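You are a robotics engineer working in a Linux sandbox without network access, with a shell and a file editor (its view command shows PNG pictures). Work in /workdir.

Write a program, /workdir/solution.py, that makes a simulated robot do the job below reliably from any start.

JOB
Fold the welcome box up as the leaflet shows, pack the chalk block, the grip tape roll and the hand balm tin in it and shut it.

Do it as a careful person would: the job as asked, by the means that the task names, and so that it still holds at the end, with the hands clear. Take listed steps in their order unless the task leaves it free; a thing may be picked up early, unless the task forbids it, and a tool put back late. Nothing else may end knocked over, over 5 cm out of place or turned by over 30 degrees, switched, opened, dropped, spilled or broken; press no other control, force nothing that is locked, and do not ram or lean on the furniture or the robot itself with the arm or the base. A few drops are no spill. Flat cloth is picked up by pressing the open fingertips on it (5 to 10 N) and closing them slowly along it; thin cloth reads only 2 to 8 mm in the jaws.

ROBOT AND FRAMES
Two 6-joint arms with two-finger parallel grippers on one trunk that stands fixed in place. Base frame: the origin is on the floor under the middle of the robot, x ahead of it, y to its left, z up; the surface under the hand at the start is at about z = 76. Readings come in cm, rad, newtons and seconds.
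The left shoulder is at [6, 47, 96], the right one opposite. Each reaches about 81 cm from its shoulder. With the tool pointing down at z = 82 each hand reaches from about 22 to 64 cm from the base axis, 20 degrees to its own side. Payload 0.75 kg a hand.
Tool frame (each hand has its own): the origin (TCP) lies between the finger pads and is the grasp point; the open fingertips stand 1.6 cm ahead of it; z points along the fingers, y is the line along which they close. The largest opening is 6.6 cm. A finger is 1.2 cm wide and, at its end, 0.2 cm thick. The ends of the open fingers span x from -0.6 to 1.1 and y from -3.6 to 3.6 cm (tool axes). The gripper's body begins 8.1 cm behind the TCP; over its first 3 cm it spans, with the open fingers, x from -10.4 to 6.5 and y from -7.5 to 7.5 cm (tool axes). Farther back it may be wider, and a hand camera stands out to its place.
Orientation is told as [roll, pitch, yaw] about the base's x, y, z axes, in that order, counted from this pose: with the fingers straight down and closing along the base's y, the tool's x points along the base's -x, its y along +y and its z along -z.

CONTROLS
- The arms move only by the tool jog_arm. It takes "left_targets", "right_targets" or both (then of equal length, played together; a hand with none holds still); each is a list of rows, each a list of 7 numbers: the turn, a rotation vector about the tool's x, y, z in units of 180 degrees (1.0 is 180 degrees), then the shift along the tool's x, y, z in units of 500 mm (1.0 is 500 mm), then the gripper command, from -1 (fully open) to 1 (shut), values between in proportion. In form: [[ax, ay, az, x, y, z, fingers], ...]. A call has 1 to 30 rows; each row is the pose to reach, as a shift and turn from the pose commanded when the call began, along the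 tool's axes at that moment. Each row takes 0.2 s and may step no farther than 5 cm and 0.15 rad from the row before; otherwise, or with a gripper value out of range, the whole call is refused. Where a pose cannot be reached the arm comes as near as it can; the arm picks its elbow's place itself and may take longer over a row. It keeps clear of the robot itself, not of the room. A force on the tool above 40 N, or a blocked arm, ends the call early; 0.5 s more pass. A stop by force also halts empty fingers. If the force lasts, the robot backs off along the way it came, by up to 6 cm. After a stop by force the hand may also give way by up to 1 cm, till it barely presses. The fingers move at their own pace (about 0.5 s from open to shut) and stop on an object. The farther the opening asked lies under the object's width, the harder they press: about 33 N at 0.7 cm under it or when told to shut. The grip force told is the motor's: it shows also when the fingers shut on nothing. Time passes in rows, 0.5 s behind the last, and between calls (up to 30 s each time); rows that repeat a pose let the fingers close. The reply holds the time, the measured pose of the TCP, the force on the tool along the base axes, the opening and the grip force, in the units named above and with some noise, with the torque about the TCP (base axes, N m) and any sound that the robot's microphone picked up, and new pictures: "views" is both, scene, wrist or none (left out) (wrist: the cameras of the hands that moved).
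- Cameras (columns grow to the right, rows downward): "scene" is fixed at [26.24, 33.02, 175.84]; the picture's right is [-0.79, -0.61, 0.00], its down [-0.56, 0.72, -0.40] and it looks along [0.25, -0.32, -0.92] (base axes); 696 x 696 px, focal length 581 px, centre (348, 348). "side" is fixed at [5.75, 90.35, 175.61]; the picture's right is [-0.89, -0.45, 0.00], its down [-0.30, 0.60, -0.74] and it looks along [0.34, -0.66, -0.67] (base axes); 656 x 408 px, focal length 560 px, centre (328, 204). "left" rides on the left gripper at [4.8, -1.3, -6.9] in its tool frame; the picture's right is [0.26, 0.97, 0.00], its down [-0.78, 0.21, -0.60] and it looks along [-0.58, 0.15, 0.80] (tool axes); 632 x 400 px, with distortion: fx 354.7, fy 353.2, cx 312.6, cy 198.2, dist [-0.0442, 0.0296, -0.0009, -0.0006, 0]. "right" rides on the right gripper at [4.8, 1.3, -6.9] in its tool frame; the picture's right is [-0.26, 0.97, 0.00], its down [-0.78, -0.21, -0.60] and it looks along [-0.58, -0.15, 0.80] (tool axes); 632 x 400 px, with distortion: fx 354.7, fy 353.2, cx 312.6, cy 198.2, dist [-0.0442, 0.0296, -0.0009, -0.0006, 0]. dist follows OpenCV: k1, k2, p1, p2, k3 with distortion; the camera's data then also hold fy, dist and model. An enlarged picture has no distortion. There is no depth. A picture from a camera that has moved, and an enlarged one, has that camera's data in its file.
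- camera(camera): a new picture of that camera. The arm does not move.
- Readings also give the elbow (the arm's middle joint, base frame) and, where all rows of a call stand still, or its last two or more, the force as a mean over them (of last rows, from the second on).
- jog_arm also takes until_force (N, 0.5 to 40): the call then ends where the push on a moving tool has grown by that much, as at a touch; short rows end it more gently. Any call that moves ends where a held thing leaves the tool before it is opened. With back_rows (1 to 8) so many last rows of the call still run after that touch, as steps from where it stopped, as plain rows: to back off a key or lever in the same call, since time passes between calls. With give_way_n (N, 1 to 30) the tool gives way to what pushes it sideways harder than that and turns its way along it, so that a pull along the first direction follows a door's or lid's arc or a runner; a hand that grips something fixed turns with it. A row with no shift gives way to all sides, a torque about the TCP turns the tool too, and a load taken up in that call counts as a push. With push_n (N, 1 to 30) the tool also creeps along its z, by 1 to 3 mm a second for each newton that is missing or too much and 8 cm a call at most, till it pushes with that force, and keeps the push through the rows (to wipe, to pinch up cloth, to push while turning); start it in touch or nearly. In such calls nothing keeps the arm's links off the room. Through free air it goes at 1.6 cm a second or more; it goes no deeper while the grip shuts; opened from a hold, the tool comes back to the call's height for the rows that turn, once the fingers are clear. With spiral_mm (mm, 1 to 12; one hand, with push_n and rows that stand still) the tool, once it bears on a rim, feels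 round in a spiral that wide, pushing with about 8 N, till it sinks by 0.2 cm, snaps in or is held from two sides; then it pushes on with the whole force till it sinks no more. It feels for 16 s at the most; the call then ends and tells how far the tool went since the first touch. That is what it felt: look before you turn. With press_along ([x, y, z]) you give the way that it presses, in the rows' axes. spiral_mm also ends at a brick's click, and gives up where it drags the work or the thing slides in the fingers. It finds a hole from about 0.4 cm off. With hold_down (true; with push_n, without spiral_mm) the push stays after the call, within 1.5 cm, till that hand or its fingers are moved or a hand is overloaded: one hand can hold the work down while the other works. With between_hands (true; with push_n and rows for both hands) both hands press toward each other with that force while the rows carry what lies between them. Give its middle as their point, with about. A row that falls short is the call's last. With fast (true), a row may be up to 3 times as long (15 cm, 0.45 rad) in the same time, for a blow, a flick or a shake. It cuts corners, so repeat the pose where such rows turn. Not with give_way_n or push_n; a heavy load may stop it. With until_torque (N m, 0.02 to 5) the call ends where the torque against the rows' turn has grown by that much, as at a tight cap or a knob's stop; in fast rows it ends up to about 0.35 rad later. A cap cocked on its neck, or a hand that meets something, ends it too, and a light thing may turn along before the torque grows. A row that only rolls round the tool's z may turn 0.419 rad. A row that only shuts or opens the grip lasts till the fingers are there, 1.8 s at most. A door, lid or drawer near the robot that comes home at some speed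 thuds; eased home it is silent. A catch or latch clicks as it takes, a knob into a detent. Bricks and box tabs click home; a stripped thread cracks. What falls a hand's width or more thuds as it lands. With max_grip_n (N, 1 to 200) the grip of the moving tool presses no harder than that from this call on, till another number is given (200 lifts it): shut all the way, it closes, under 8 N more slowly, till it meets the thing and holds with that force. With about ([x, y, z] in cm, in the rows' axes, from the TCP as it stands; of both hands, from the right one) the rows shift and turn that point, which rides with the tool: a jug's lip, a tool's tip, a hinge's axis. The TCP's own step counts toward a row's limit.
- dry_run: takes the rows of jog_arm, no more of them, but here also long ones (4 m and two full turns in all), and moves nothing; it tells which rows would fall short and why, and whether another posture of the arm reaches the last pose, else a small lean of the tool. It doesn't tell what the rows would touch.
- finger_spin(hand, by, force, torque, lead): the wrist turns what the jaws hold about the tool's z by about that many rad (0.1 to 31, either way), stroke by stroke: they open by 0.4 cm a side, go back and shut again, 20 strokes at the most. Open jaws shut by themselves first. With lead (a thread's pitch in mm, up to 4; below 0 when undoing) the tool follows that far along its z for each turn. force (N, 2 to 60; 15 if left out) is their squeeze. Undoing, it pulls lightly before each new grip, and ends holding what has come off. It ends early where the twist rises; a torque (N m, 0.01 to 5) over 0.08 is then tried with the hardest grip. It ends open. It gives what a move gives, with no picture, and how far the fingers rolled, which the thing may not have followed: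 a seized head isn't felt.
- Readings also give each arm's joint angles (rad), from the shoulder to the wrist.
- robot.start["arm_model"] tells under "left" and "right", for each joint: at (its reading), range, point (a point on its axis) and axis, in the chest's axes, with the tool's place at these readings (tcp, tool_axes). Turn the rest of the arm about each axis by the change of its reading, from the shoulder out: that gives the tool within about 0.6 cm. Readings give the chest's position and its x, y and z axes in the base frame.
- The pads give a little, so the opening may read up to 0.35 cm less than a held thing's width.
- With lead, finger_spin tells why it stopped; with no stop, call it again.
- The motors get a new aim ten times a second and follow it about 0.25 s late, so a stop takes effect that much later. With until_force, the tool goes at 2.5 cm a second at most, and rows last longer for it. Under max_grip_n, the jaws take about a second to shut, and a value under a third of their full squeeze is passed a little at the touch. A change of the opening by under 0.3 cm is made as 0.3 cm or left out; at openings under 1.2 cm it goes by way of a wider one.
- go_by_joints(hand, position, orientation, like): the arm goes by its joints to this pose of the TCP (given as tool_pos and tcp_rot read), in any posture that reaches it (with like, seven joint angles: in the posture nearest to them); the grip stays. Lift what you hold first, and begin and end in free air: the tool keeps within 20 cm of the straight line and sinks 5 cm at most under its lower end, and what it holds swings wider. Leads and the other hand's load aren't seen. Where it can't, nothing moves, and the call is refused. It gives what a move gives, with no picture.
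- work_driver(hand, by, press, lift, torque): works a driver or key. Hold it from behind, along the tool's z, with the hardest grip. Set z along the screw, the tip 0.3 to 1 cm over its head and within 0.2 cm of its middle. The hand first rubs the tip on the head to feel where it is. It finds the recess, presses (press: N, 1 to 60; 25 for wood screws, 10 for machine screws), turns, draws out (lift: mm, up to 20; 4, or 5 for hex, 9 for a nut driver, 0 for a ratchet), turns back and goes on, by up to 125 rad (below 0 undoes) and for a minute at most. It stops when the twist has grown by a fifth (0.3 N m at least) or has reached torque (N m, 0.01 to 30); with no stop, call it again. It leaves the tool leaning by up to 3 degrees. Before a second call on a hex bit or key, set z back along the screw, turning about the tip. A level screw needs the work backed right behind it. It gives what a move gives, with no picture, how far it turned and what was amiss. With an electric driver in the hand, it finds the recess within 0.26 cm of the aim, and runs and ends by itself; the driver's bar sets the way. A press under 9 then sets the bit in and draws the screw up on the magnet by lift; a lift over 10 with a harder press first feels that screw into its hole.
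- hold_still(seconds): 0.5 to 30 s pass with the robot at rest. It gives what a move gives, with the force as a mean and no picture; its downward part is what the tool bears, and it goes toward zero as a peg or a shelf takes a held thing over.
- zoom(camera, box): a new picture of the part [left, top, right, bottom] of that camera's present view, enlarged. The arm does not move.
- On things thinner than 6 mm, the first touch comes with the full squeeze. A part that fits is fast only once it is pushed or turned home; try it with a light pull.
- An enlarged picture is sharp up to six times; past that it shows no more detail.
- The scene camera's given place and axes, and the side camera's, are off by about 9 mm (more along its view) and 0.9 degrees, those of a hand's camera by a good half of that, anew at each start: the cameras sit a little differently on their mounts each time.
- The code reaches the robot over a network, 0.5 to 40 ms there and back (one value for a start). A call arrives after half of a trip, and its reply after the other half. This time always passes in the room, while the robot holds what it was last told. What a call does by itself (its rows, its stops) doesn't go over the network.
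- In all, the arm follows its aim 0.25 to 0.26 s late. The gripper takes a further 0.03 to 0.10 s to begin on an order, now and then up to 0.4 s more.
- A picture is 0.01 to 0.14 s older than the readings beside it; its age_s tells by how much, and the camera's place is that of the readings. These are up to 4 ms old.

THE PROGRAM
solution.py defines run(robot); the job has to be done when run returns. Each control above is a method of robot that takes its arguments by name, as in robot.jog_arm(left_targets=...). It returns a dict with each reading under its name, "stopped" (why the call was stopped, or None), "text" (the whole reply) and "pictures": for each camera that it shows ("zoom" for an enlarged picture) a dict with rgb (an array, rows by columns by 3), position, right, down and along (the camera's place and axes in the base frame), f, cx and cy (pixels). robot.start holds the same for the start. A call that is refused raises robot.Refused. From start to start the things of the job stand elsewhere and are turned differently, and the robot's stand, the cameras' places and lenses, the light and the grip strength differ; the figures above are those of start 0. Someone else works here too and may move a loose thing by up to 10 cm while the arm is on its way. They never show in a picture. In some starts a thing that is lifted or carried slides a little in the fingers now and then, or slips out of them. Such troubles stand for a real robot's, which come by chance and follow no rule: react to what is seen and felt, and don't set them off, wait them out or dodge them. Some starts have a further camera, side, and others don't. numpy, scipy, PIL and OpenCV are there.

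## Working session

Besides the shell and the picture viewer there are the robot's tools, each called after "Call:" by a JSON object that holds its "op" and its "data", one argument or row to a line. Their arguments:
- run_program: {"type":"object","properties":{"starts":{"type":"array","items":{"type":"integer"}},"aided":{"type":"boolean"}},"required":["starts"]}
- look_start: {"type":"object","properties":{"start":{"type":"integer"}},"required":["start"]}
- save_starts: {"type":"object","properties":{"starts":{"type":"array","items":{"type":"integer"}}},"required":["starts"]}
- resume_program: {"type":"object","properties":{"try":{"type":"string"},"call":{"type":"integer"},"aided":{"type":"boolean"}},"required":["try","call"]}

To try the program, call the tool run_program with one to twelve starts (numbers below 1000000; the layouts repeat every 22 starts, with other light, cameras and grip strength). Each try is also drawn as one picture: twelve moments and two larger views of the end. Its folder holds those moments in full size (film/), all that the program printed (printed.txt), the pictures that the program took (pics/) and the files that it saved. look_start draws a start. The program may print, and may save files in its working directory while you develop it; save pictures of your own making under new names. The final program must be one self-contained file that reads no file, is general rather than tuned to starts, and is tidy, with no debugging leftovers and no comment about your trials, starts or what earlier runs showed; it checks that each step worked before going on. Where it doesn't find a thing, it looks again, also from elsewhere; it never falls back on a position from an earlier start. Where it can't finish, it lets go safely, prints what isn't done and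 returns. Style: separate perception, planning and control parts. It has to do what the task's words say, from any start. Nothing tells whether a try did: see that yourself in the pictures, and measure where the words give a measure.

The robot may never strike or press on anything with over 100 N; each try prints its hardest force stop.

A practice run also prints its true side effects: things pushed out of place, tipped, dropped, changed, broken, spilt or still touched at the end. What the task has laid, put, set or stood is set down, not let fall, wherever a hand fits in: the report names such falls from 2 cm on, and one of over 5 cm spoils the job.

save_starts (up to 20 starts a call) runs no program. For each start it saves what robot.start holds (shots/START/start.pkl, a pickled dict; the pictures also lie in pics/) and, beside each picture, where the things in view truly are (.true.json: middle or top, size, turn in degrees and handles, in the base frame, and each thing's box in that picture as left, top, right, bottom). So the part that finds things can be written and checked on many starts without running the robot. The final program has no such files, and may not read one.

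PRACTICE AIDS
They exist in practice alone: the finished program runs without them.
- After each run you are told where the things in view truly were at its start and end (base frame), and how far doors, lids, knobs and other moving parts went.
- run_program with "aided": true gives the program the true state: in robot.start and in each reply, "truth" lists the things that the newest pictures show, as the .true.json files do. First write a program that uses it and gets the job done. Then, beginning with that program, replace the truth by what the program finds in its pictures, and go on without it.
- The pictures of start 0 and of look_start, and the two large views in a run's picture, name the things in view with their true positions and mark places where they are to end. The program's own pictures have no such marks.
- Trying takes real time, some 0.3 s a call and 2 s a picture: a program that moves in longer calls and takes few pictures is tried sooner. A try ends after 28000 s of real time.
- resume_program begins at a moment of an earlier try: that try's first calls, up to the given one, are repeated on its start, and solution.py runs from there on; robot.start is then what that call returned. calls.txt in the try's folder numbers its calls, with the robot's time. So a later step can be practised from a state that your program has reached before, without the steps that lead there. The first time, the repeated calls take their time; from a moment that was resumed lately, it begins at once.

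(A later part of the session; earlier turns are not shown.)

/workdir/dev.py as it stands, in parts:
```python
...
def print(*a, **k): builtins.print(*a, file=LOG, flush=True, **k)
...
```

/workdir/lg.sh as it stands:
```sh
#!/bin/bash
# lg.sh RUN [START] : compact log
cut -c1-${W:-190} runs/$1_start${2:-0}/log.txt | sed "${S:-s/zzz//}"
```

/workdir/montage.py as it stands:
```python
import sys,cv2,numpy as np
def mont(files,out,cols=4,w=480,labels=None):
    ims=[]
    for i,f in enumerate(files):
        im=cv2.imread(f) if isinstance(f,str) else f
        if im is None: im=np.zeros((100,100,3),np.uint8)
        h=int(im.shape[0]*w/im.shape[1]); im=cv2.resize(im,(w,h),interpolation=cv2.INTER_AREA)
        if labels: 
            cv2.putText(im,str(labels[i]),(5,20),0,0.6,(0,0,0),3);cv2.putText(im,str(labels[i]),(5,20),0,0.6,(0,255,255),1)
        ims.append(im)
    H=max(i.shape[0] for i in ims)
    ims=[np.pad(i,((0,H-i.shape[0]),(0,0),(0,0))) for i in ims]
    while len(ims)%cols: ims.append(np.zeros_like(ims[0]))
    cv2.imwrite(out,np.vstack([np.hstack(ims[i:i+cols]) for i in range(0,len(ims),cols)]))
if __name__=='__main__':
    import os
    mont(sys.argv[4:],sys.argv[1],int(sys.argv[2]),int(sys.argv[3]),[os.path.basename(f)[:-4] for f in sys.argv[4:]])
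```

```bash
cd /workdir && S='s/[rl][fb]e=[0-9?]* *//g;s/\(front\|[lr]s\|inner\|top\)=[0-9?]* *//g;s/(the readings.*//' W=150 ./lg.sh 069 3 | sed -n '/^359/,/^378/p' | grep -v ' see '; cat > pin.py <<'E'
import re,sys,glob
# pinch statistics: press reading and outcome
for d in sorted(sum((glob.glob('runs/%s*'%r) for r in sys.argv[1:]),[])):
    L=open(d+'/log.txt').read().split('\n'); out=[]; last=''
    for i,l in enumerate(L):
        if 'STAGE' in l: out.append('\n  '+l.split()[2][:9]+':')
        if ' see ' in l: last=l
        m=re.search(r'note bent to (5[5-9])\b',l)
        if m:
            F=[x for x in L[i-4:i] if ' lag ' in x]
            f=re.search(r'F \[(.*?)\]',F[-3] if len(F)>2 else F[0]).group(1); w=re.search(r' w ([\d.]+)',F[-1]).group(1)
            stop='!' if any('>>' in x for x in L[i-4:i]) else ''
            out.append('%s(%s)w%s%s'%(l.split()[0],','.join('%.0f'%float(v) for v in f.split(',')),w[:3],stop))
    print(d,' '.join(out[:] if len(out)<50 else out[:30]))
E
python3 pin.py 069_start11 069_start14 069_start7 069_start3 | cut -c1-420; python3 montage.py v/m.png 3 520 runs/069_start14/k359.jpg runs/069_start14/k369.jpg runs/069_start14/k374.jpg
```

```text
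  >> 361 stopped in row 11 (left hand): the force on the tool passed its limit at 40 N 
   361 l lag [0. 0. 0.] F [4.4, -1.0, 4.6] w 6.56 gf 0.0
362 note bent to 57 [45.7, 25.6, 76.2] -8.0 0 rw=90 
   363 l lag [0.21 0.04 0.42] F [1.7, -0.2, -7.2] w 6.6 gf 0.0
   364 l lag [0.23 0.16 0.46] F [-1.0, 0.9, -9.0] w 6.6 gf 0.0
   365 l lag [0.16 0.2  0.48] F [-1.8, -0.3, -8.9] w 6.6 gf 0.1
  >> 376 stopped in row 11 (left hand): the force on the tool passed its limit at 40 N 
   376 l lag [0. 0. 0.] F [-1.5, 0.0, 4.4] w 6.56 gf 0.1
377 note bent to 58 [46.2, 25.6, 76.2] -8.0 0 rw=90 
   378 l lag [0.32 0.03 0.42] F [-2.9, 0.2, -8.7] w 6.6 gf 0.0
   379 l lag [0.35 0.03 0.38] F [-1.8, -1.0, -9.2] w 6.6 gf 0.0
   380 l lag [0.33 0.04 0.47] F [-1.7, 0.5, -8.7] w 6.6 gf 0.0
  >> 391 stopped in row 11 (left hand): the force on the tool passed its limit at 40 N 
   391 l lag [0. 0. 0.] F [0.9, 0.3, 4.5] w 6.56 gf 0.1
392 note bent to 57 [46.7, 25.5, 76.2] -9.0 0 rw=90 
   393 l lag [ 0.27 -0.03  0.42] F [-1.8, 0.0, -7.6] w 6.6 gf 0.0
   394 l lag [0.33 0.06 0.38] F [-1.7, 0.3, -8.8] w 6.6 gf 0.1
   395 l lag [0.18 0.09 0.5 ] F [-1.3, -0.2, -8.8] w 6.6 gf 0.1
  >> 406 stopped in row 11 (left hand): the force on the tool passed its limit at 40 N 
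   406 l lag [0. 0. 0.] F [2.2, -0.5, 4.5] w 6.56 gf 0.0
407 note bent to 58 [47.1, 25.5, 76.2] -9.0 0 rw=90 
   408 l lag [ 0.22 -0.03  0.45] F [-2.6, -1.0, -8.5] w 6.6 gf 0.0
   409 l lag [0.32 0.06 0.55] F [-1.9, -0.7, -8.7] w 6.6 gf 0.0
   410 l lag [0.25 0.05 0.56] F [-1.2, -1.0, -7.5] w 6.6 gf 0.1
  >> 421 stopped in row 11 (left hand): the force on the tool passed its limit at 40 N 
   421 l lag [0. 0. 0.] F [0.9, 0.4, 3.6] w 6.56 gf 0.0
422 note bent to 58 [47.4, 25.4, 76.2] -9.0 0 rw=90 
   423 l lag [ 0.23 -0.07  0.43] F [-1.8, -0.6, -8.5] w 6.6 gf 0.0
   424 l lag [0.33 0.07 0.5 ] F [-2.1, -1.4, -8.3] w 6.6 gf 0.0
   425 l lag [0.31 0.15 0.56] F [-1.3, 0.2, -9.0] w 6.6 gf 0.0
  >> 435 stopped in row 10 (left hand): the force on the tool passed its limit at 40 N 
   435 l lag [0. 0. 0.] F [-0.8, -0.9, 3.1] w 6.56 gf 0.0
436 note bent to 58 [47.4, 25.4, 76.2] -9.0 0 rw=90 
   437 l lag [ 0.24 -0.07  0.38] F [-1.2, 0.2, -7.9] w 6.6 gf 0.0
   438 l lag [ 0.27 -0.06  0.39] F [-1.8, 0.9, -8.8] w 6.6 gf 0.1
   439 l lag [ 0.2  -0.1   0.44] F [-1.1, 1.2, -9.3] w 6.6 gf 0.0
  >> 449 stopped in row 10 (left hand): the force on the tool passed its limit at 40 N 
   449 l lag [0. 0. 0.] F [4.1, -1.3, 2.9] w 6.56 gf 0.1
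450 note bent to 58 [47.6, 25.4, 76.2] -9.0 0 rw=90 
   451 l lag [ 0.26 -0.05  0.45] F [2.2, -0.7, -8.7] w 6.6 gf 0.0
   452 l lag [ 0.13 -0.02  0.4 ] F [-2.0, 1.9, -7.9] w 6.6 gf 0.1
   453 l lag [ 0.08 -0.06  0.45] F [-1.9, 1.1, -8.0] w 6.6 gf 0.1
  >> 463 stopped in row 10 (left hand): the force on the tool passed its limit at 40 N 
   463 l lag [0. 0. 0.] F [1.1, -2.0, 5.5] w 6.6 gf 0.1
464 note bent to 58 [47.6, 25.4, 76.2] -9.0 0 rw=90 
   465 l lag [ 0.32 -0.15  0.5 ] F [7.1, -3.2, -8.1] w 6.6 gf 0.2
   466 l lag [ 0.3  -0.09  0.42] F [-1.3, 2.7, -7.8] w 6.6 gf 0.2
   467 l lag [ 0.23 -0.16  0.58] F [-0.3, -0.1, -9.2] w 6.6 gf 0.0
  >> 477 stopped in row 10 (left hand): the force on the tool passed its limit at 40 N 
   477 l lag [0. 0. 0.] F [1.0, -2.2, 4.3] w 6.6 gf 0.1
478 note bent to 57 [47.7, 25.4, 76.2] -10.0 0 rw=90 
   479 l lag [ 0.28 -0.14  0.49] F [3.6, -1.5, -8.6] w 6.6 gf 0.1
   480 l lag [ 0.25 -0.03  0.4 ] F [-1.6, 1.9, -9.0] w 6.6 gf 0.0
   481 l lag [ 0.22 -0.1   0.52] F [-2.9, 0.6, -8.1] w 6.6 gf 0.1
  >> 491 stopped in row 10 (left hand): the force on the tool passed its limit at 40 N 
   491 l lag [0. 0. 0.] F [3.8, -1.4, 3.0] w 6.58 gf 0.0
492 note bent to 58 [47.7, 25.4, 76.2] -10.0 0 rw=90 
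   493 l lag [ 0.39 -0.05  0.52] F [9.1, -1.7, -7.7] w 6.6 gf 0.1
   494 l lag [ 0.2  -0.1   0.41] F [-0.9, 1.8, -8.1] w 6.6 gf 0.0
   495 l lag [ 0.13 -0.14  0.48] F [-1.5, 0.3, -9.2] w 6.6 gf 0.1
504 note TROUBLE the left wing does not stay up [47.7, 25.4, 76.2] -10.0 0 rw=90 
   505 l lag [-0.02 -0.03  0.1 ] F [-0.7, 1.1, -6.9] w 6.6 gf 0.1
   506 l lag [-0.07  0.05 -0.03] F [0.1, -0.5, -6.8] w 6.6 gf 0.1
  >> 510 stopped in row 10 (left hand): the force on the tool passed its limit at 40 N 
   510 l lag [0. 0. 0.] F [1.4, -2.6, 3.2] w 6.56 gf 0.1
511 note bent to 58 [47.7, 25.4, 76.2] -10.0 0 rw=90 
   512 l lag [ 0.36 -0.04  0.47] F [6.3, -0.9, -6.6] w 6.6 gf 0.1
   513 l lag [ 0.29 -0.11  0.54] F [-0.8, 1.9, -8.1] w 6.6 gf 0.1
   514 l lag [ 0.21 -0.13  0.46] F [-1.6, 0.6, -8.6] w 6.6 gf 0.0
  >> 524 stopped in row 10 (left hand): the force on the tool passed its limit at 40 N 
   524 l lag [0. 0. 0.] F [2.7, -1.7, 4.8] w 6.6 gf 0.0
525 note bent to 58 [47.8, 25.4, 76.2] -10.0 0 rw=90 
   526 l lag [ 0.39 -0.04  0.5 ] F [6.6, -0.6, -8.4] w 6.6 gf 0.1
   527 l lag [ 0.36 -0.08  0.4 ] F [-2.4, 1.6, -9.0] w 6.6 gf 0.0
   528 l lag [ 0.16 -0.13  0.41] F [-1.5, 1.1, -8.4] w 6.6 gf 0.2
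  >> 539 stopped in row 10 (left hand): the force on the tool passed its limit at 40 N 
   539 l lag [0. 0. 0.] F [0.8, -2.8, 4.6] w 6.6 gf 0.0
540 note bent to 58 [47.8, 25.4, 76.2] -10.0 0 rw=90 
   541 l lag [ 0.29 -0.13  0.42] F [7.3, -2.6, -7.3] w 6.6 gf 0.0
   542 l lag [ 0.39 -0.08  0.48] F [-1.2, 2.7, -8.9] w 6.6 gf 0.0
   543 l lag [ 0.29 -0.13  0.48] F [-0.8, 0.7, -9.2] w 6.6 gf 0.1
  >> 554 stopped in row 10 (left hand): the force on the tool passed its limit at 40 N 
   554 l lag [0. 0. 0.] F [2.8, -2.2, 2.5] w 6.58 gf 0.2
555 note bent to 58 [47.8, 25.4, 76.2] -10.0 0 rw=90 
   556 l lag [ 0.27 -0.07  0.45] F [7.9, -1.5, -8.1] w 6.6 gf 0.0
   557 l lag [ 0.34 -0.12  0.43] F [-1.5, 0.9, -6.8] w 6.6 gf 0.0
   558 l lag [ 0.22 -0.16  0.43] F [-2.4, 0.8, -9.5] w 6.6 gf 0.0
  >> 569 stopped in row 10 (left hand): the force on the tool passed its limit at 40 N 
   569 l lag [0. 0. 0.] F [1.1, -2.2, 4.0] w 6.6 gf 0.4
570 note bent to 58 [47.9, 25.4, 76.2] -10.0 0 rw=90 
   571 l lag [ 0.3  -0.15  0.47] F [5.8, -2.3, -8.1] w 6.6 gf 0.0
   572 l lag [ 0.33 -0.09  0.45] F [-2.5, 1.3, -8.6] w 6.6 gf 0.1
   573 l lag [ 0.2  -0.11  0.44] F [-1.3, 2.1, -8.9] w 6.6 gf 0.1
  >> 584 stopped in row 10 (left hand): the force on the tool passed its limit at 40 N 
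   584 l lag [0. 0. 0.] F [2.1, -2.0, 5.1] w 6.6 gf 0.0
585 note bent to 58 [47.9, 25.4, 76.2] -10.0 0 rw=90 
   586 l lag [ 0.41 -0.01  0.47] F [7.7, -1.0, -7.6] w 6.6 gf 0.1
   587 l lag [ 0.3  -0.14  0.4 ] F [-1.6, 1.7, -7.0] w 6.6 gf 0.1
   588 l lag [ 0.15 -0.09  0.48] F [-1.7, 1.2, -8.3] w 6.6 gf 0.0
  >> 599 stopped in row 11 (left hand): the force on the tool passed its limit at 40 N 
   599 l lag [0. 0. 0.] F [1.3, -1.9, 5.5] w 6.6 gf 0.1
600 note bent to 58 [47.9, 25.4, 76.2] -10.0 0 rw=90 
   601 l lag [ 0.38 -0.06  0.52] F [8.6, -1.7, -7.4] w 6.6 gf 0.1
   602 l lag [ 0.33 -0.09  0.5 ] F [-0.8, 0.7, -7.4] w 6.6 gf 0.0
   603 l lag [ 0.18 -0.1   0.46] F [-0.4, 0.9, -7.9] w 6.6 gf 0.0
  >> 614 stopped in row 11 (left hand): the force on the tool passed its limit at 40 N 
   614 l lag [0. 0. 0.] F [1.2, -0.4, 4.6] w 6.6 gf 0.0
615 note bent to 57 [47.9, 25.4, 76.2] -10.0 0 rw=90 
   616 l lag [ 0.39 -0.06  0.49] F [9.8, -2.1, -8.0] w 6.6 gf 0.2
   617 l lag [ 0.33 -0.09  0.49] F [-2.3, 3.0, -8.6] w 6.6 gf 0.0
   618 l lag [ 0.21 -0.07  0.56] F [-1.3, 0.7, -8.5] w 6.6 gf 0.1
  >> 629 stopped in row 10 (left hand): the force on the tool passed its limit at 40 N 
   629 l lag [0. 0. 0.] F [1.4, -1.3, 5.3] w 6.6 gf 0.1
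630 note bent to 58 [47.9, 25.4, 76.2] -10.0 0 rw=90 
   631 l lag [ 0.3  -0.12  0.49] F [8.2, -2.8, -8.7] w 6.6 gf 0.0
   632 l lag [ 0.3  -0.04  0.44] F [-1.5, 1.4, -8.1] w 6.6 gf 0.0
   633 l lag [ 0.24 -0.09  0.51] F [-0.6, 1.3, -7.5] w 6.6 gf 0.1
  >> 644 stopped in row 10 (left hand): the force on the tool passed its limit at 40 N 
   644 l lag [0. 0. 0.] F [1.4, -1.1, 4.9] w 6.6 gf 0.1
645 note bent to 58 [47.9, 25.4, 76.2] -10.0 0 rw=90 
   646 l lag [ 0.35 -0.01  0.52] F [7.1, -1.0, -8.2] w 6.6 gf 0.1
   647 l lag [0.32 0.01 0.5 ] F [-1.7, 1.7, -7.7] w 6.6 gf 0.2
   648 l lag [ 0.15 -0.04  0.5 ] F [-0.2, 2.1, -8.6] w 6.6 gf 0.0
657 note TROUBLE the left wing does not stay up [48.0, 25.5, 76.2] -10.0 0 rw=90 
   658 l lag [ 0.01 -0.08  0.07] F [-2.1, 0.6, -7.7] w 6.6 gf 0.0
   659 l lag [-0.09  0.08 -0.  ] F [-0.2, -0.6, -7.3] w 6.6 gf 0.1
  >> 663 stopped in row 10 (left hand): the force on the tool passed its limit at 40 N 
   663 l lag [0. 0. 0.] F [1.8, -2.2, 5.3] w 6.6 gf 0.0
664 note bent to 58 [48.0, 25.5, 76.2] -10.0 0 rw=90 
   665 l lag [ 0.35 -0.15  0.45] F [7.2, -2.4, -7.1] w 6.6 gf 0.0
   666 l lag [ 0.3  -0.11  0.51] F [-1.7, 2.2, -8.5] w 6.6 gf 0.1
   667 l lag [ 0.2  -0.13  0.58] F [-1.9, 0.9, -7.9] w 6.6 gf 0.0
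  >> 678 stopped in row 10 (left hand): the force on the tool passed its limit at 40 N 
   678 l lag [0. 0. 0.] F [3.7, -1.7, 3.8] w 6.6 gf 0.0
679 note bent to 58 [48.0, 25.5, 76.2] -10.0 0 rw=90 
   680 l lag [ 0.38 -0.15  0.53] F [9.0, -3.4, -7.1] w 6.6 gf 0.0
   681 l lag [ 0.27 -0.13  0.49] F [-1.8, 1.5, -9.0] w 6.6 gf 0.1
   682 l lag [ 0.11 -0.14  0.47] F [-0.9, 2.3, -8.7] w 6.6 gf 0.0
  >> 693 stopped in row 11 (left hand): the force on the tool passed its limit at 40 N 
   693 l lag [0. 0. 0.] F [-0.5, -1.4, 5.3] w 6.6 gf 0.0
694 note bent to 57 [48.1, 25.5, 76.2] -10.0 0 rw=90 
   695 l lag [ 0.36 -0.03  0.51] F [5.6, -0.1, -8.5] w 6.6 gf 0.2
   696 l lag [ 0.33 -0.17  0.4 ] F [-1.3, 1.4, -8.0] w 6.6 gf 0.1
   697 l lag [ 0.22 -0.18  0.54] F [-1.0, 0.9, -8.3] w 6.6 gf 0.1
  >> 708 stopped in row 11 (left hand): the force on the tool passed its limit at 40 N 
   708 l lag [0. 0. 0.] F [1.2, -1.7, 4.2] w 6.56 gf 0.0
709 note bent to 58 [48.1, 25.5, 76.2] -10.0 0 rw=90 
   710 l lag [ 0.29 -0.05  0.48] F [5.4, -0.7, -8.6] w 6.6 gf 0.1
   711 l lag [ 0.33 -0.07  0.49] F [-1.0, 1.4, -7.4] w 6.6 gf 0.0
   712 l lag [ 0.2  -0.06  0.49] F [-0.3, 1.5, -8.7] w 6.6 gf 0.0
  >> 723 stopped in row 11 (left hand): the force on the tool passed its limit at 40 N 
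   723 l lag [0. 0. 0.] F [2.9, -2.1, 2.9] w 6.56 gf 0.0
724 note bent to 58 [48.2, 25.5, 76.2] -10.0 0 rw=90 
   725 l lag [ 0.24 -0.09  0.44] F [6.5, -1.7, -8.1] w 6.6 gf 0.0
   726 l lag [ 0.23 -0.1   0.48] F [-1.9, 2.0, -7.7] w 6.6 gf 0.0
   727 l lag [ 0.15 -0.15  0.53] F [-0.5, 0.7, -6.9] w 6.6 gf 0.1
  >> 738 stopped in row 10 (left hand): the force on the tool passed its limit at 40 N 
   738 l lag [0. 0. 0.] F [1.6, -2.2, 4.1] w 6.56 gf 0.1
739 note bent to 58 [48.2, 25.5, 76.2] -11.0 0 rw=90 
   740 l lag [ 0.3  -0.15  0.46] F [5.9, -2.9, -8.3] w 6.6 gf 0.0
   741 l lag [ 0.38 -0.12  0.46] F [-1.1, 1.6, -9.1] w 6.6 gf 0.1
   742 l lag [ 0.25 -0.14  0.49] F [-1.3, 0.7, -7.9] w 6.6 gf 0.0
  >> 753 stopped in row 10 (left hand): the force on the tool passed its limit at 40 N 
   753 l lag [0. 0. 0.] F [2.9, -2.4, 5.8] w 6.6 gf 0.0
754 note bent to 58 [48.2, 25.5, 76.2] -11.0 0 rw=90 
   755 l lag [ 0.34 -0.14  0.55] F [8.3, -1.3, -7.4] w 6.6 gf 0.0
   756 l lag [ 0.25 -0.12  0.54] F [-1.5, 1.7, -7.5] w 6.6 gf 0.0
   757 l lag [ 0.22 -0.15  0.54] F [-0.8, 0.5, -8.9] w 6.6 gf 0.1
  >> 768 stopped in row 10 (left hand): the force on the tool passed its limit at 40 N 
   768 l lag [0. 0. 0.] F [2.1, -2.4, 5.4] w 6.6 gf 0.1
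769 note bent to 57 [48.2, 25.5, 76.2] -11.0 0 rw=90 
   770 l lag [ 0.29 -0.12  0.43] F [7.3, -2.9, -7.2] w 6.6 gf 0.1
   771 l lag [ 0.29 -0.03  0.45] F [-1.5, 1.4, -8.7] w 6.6 gf 0.0
   772 l lag [ 0.26 -0.11  0.51] F [-0.7, 0.8, -8.0] w 6.6 gf 0.1
  >> 783 stopped in row 11 (left hand): the force on the tool passed its limit at 40 N 
   783 l lag [0. 0. 0.] F [3.6, -3.0, 5.6] w 6.6 gf 0.0
784 note bent to 58 [48.3, 25.5, 76.2] -11.0 0 rw=90 
   785 l lag [ 0.28 -0.13  0.46] F [4.7, -2.3, -8.2] w 6.6 gf 0.1
   786 l lag [ 0.26 -0.07  0.59] F [-1.5, 1.7, -8.0] w 6.6 gf 0.0
   787 l lag [ 0.14 -0.1   0.55] F [-1.8, 1.5, -8.4] w 6.6 gf 0.1
  >> 798 stopped in row 11 (left hand): the force on the tool passed its limit at 40 N 
   798 l lag [0. 0. 0.] F [1.3, -0.9, 5.3] w 6.6 gf 0.1
799 note bent to 58 [48.3, 25.5, 76.2] -11.0 0 rw=90 
   800 l lag [ 0.36 -0.13  0.49] F [10.0, -1.2, -8.3] w 6.6 gf 0.1
   801 l lag [ 0.33 -0.03  0.51] F [-1.2, 1.8, -8.2] w 6.6 gf 0.0
   802 l lag [ 0.27 -0.07  0.57] F [-0.6, 2.2, -8.4] w 6.6 gf 0.0
811 note TROUBLE the left wing does not stay up [48.3, 25.5, 76.2] -11.0 0 rw=90 
Stopped, as the left wing does not stay up. Not done: creasing the lid's wings and flap; folding up the back wall; packing the goods; shutting the box
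814 over  
runs/069_start11 
  find_blan: 
  fold_side: 25(-13,3,23)w5.6 69(17,-5,17)w5.4 
  fold_ears: 
  fold_fron: 158(9,-17,17)w5.7 218(10,-14,17)w5.5 
  roll_over: 
  fold_lid_: 355(23,1,14)w1.4 365(18,2,16)w1.3 375(18,0,14)w0.0 385(20,3,15)w1.7 395(16,2,14)w2.1 413(21,2,14)w2.6 423(16,1,18)w2.4 433(15,1,15)w5.6 468(-21,2,32)w5.1 502(13,10,32)w5.6 
  raise_bac: 
  pack_all: 
  shut:
runs/069_start14 
  find_blan: 
  fold_side: 25(-16,7,30)w5.6 87(13,-6,18)w5.1 
  fold_ears: 
  fold_fron: 195(8,-14,16)w5.6 259(11,-15,14)w5.6 
  roll_over: 
  fold_lid_: 359(18,1,14)w0.0 369(18,2,14)w1.4 379(14,0,14)w1.2 389(13,-0,16)w1.3 399(14,1,14)w0.0 417(15,0,14)w1.4 427(20,0,14)w0.8 437(16,1,15)w0.0 447(17,2,15)w0.6 457(17,3,14)w0.0 480(22,1,14)w0.0 490(18,1,15)w0.0 500(16,-0,15)w1.2 510(18,3,15)w1.4 520(16,2,14)w1.4 530(17,2,14)w0.0 548(19,0,15)w1.5 558(18,1,15)w0.0 568(19,2,15)w1.2 578(14,2,16)w0.0 593(12,1,15)w0.1 611(16,-1,15)w1.1 621(15,1,15)w1.2 631(12,1,17)w
runs/069_start3 
  find_blan: 
  fold_side: 25(16,5,13)w5.6 67(14,-7,17)w4.9 
  fold_ears: 
  fold_fron: 152(8,-16,14)w5.7 211(8,-13,13)w5.6 
  roll_over: 
  fold_lid_: 319(21,1,15)w0.4 329(19,1,15)w5.6 362(-2,0,-8)w6.5! 377(-2,0,4)w6.5! 392(1,0,4)w6.5! 407(2,-0,4)w6.5! 422(1,0,4)w6.5! 436(-1,-1,3)w6.5! 450(4,-1,3)w6.5! 464(1,-2,6)w6.6! 478(1,-2,4)w6.6! 492(4,-1,3)w6.5! 511(0,-0,-7)w6.5! 525(3,-2,5)w6.6! 540(1,-3,5)w6.6! 555(3,-2,2)w6.5! 570(1,-2,4)w6.6! 585(2,-2,5)w6.6! 600(1,-2,6)w6.6! 615(1,-0,5)w6.6! 630(1,-1,5)w6.6! 645(1,-1,5)w6.6! 664(-0,-1,-7)w6.6! 679(4,-2,4)w6
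runs/069_start7 
  find_blan: 
  fold_side: 25(-1,9,26)w5.6 79(13,-1,13)w5.4 
  fold_ears: 
  fold_fron: 220(12,-15,15)w5.7 269(12,-14,14)w5.5 
  roll_over: 
  fold_lid_: 369(18,1,16)w1.4 379(18,1,15)w1.0 389(18,-0,13)w0.9 399(16,2,15)w0.0 409(15,1,16)w1.4 419(8,0,16)w0.9 437(17,2,14)w1.3 447(16,0,17)w1.5 457(19,0,12)w2.2 467(15,0,14)w1.8 482(16,1,16)w0.0 492(17,3,15)w2.0 510(18,-0,13)w1.1 520(12,1,17)w2.1 530(16,2,15)w1.7 540(17,2,13)w1.8 550(18,1,12)w2.5 560(14,2,16)w2.4 570(8,1,14)w5.6 631(-15,3,26)w5.6 665(8,8,35)w5.6 
  raise_bac: 
  pack_all: 
  shut:
```

View /workdir/v/m.png

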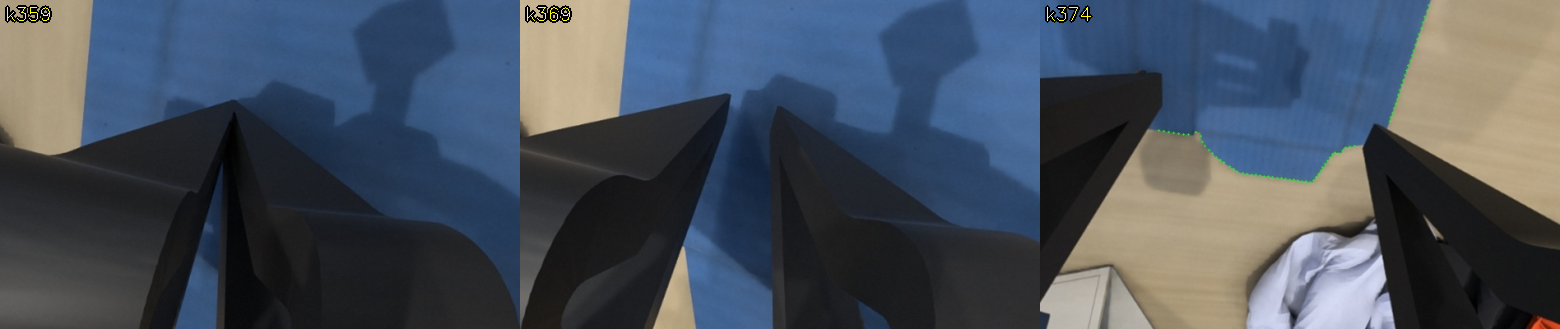

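```bash
cd /workdir && ls && wc -l *.py
```

```text
a_geo.py
b_see.py
b_see_old.py
c_plan.py
cal0.py
crop.py
d_hand.py
dev.py
e.py
e_job.py
e_roll.py
e_shut.py
fit0.py
fitarm.py
geo.py
lg.sh
lib0.py
lib1.py
log.txt
mk.py
mk.sh
montage.py
old
pics
pin.py
plot.py
rect.py
runs
shots
sm.sh
solution.py
start0
sub.py
t2.py
t3.py
t_col.py
t_data.py
t_find.py
t_goods.py
t_goods2.py
t_log.py
t_obs.py
t_plan.py
t_see.py
top.py
v
   319 a_geo.py
   473 b_see.py
   292 b_see_old.py
   399 c_plan.py
    32 cal0.py
     9 crop.py
   152 d_hand.py
   147 dev.py
     3 e.py
   445 e_job.py
    29 e_roll.py
    28 e_shut.py
    68 fit0.py
    51 fitarm.py
   108 geo.py
    85 lib0.py
   127 lib1.py
     8 mk.py
    17 montage.py
    14 pin.py
    12 plot.py
    19 rect.py
  1944 solution.py
     2 sub.py
    14 t2.py
     9 t3.py
    19 t_col.py
     6 t_data.py
     6 t_find.py
    23 t_goods.py
    25 t_goods2.py
    14 t_log.py
     7 t_obs.py
    14 t_plan.py
    18 t_see.py
    13 top.py
  4951 total
```

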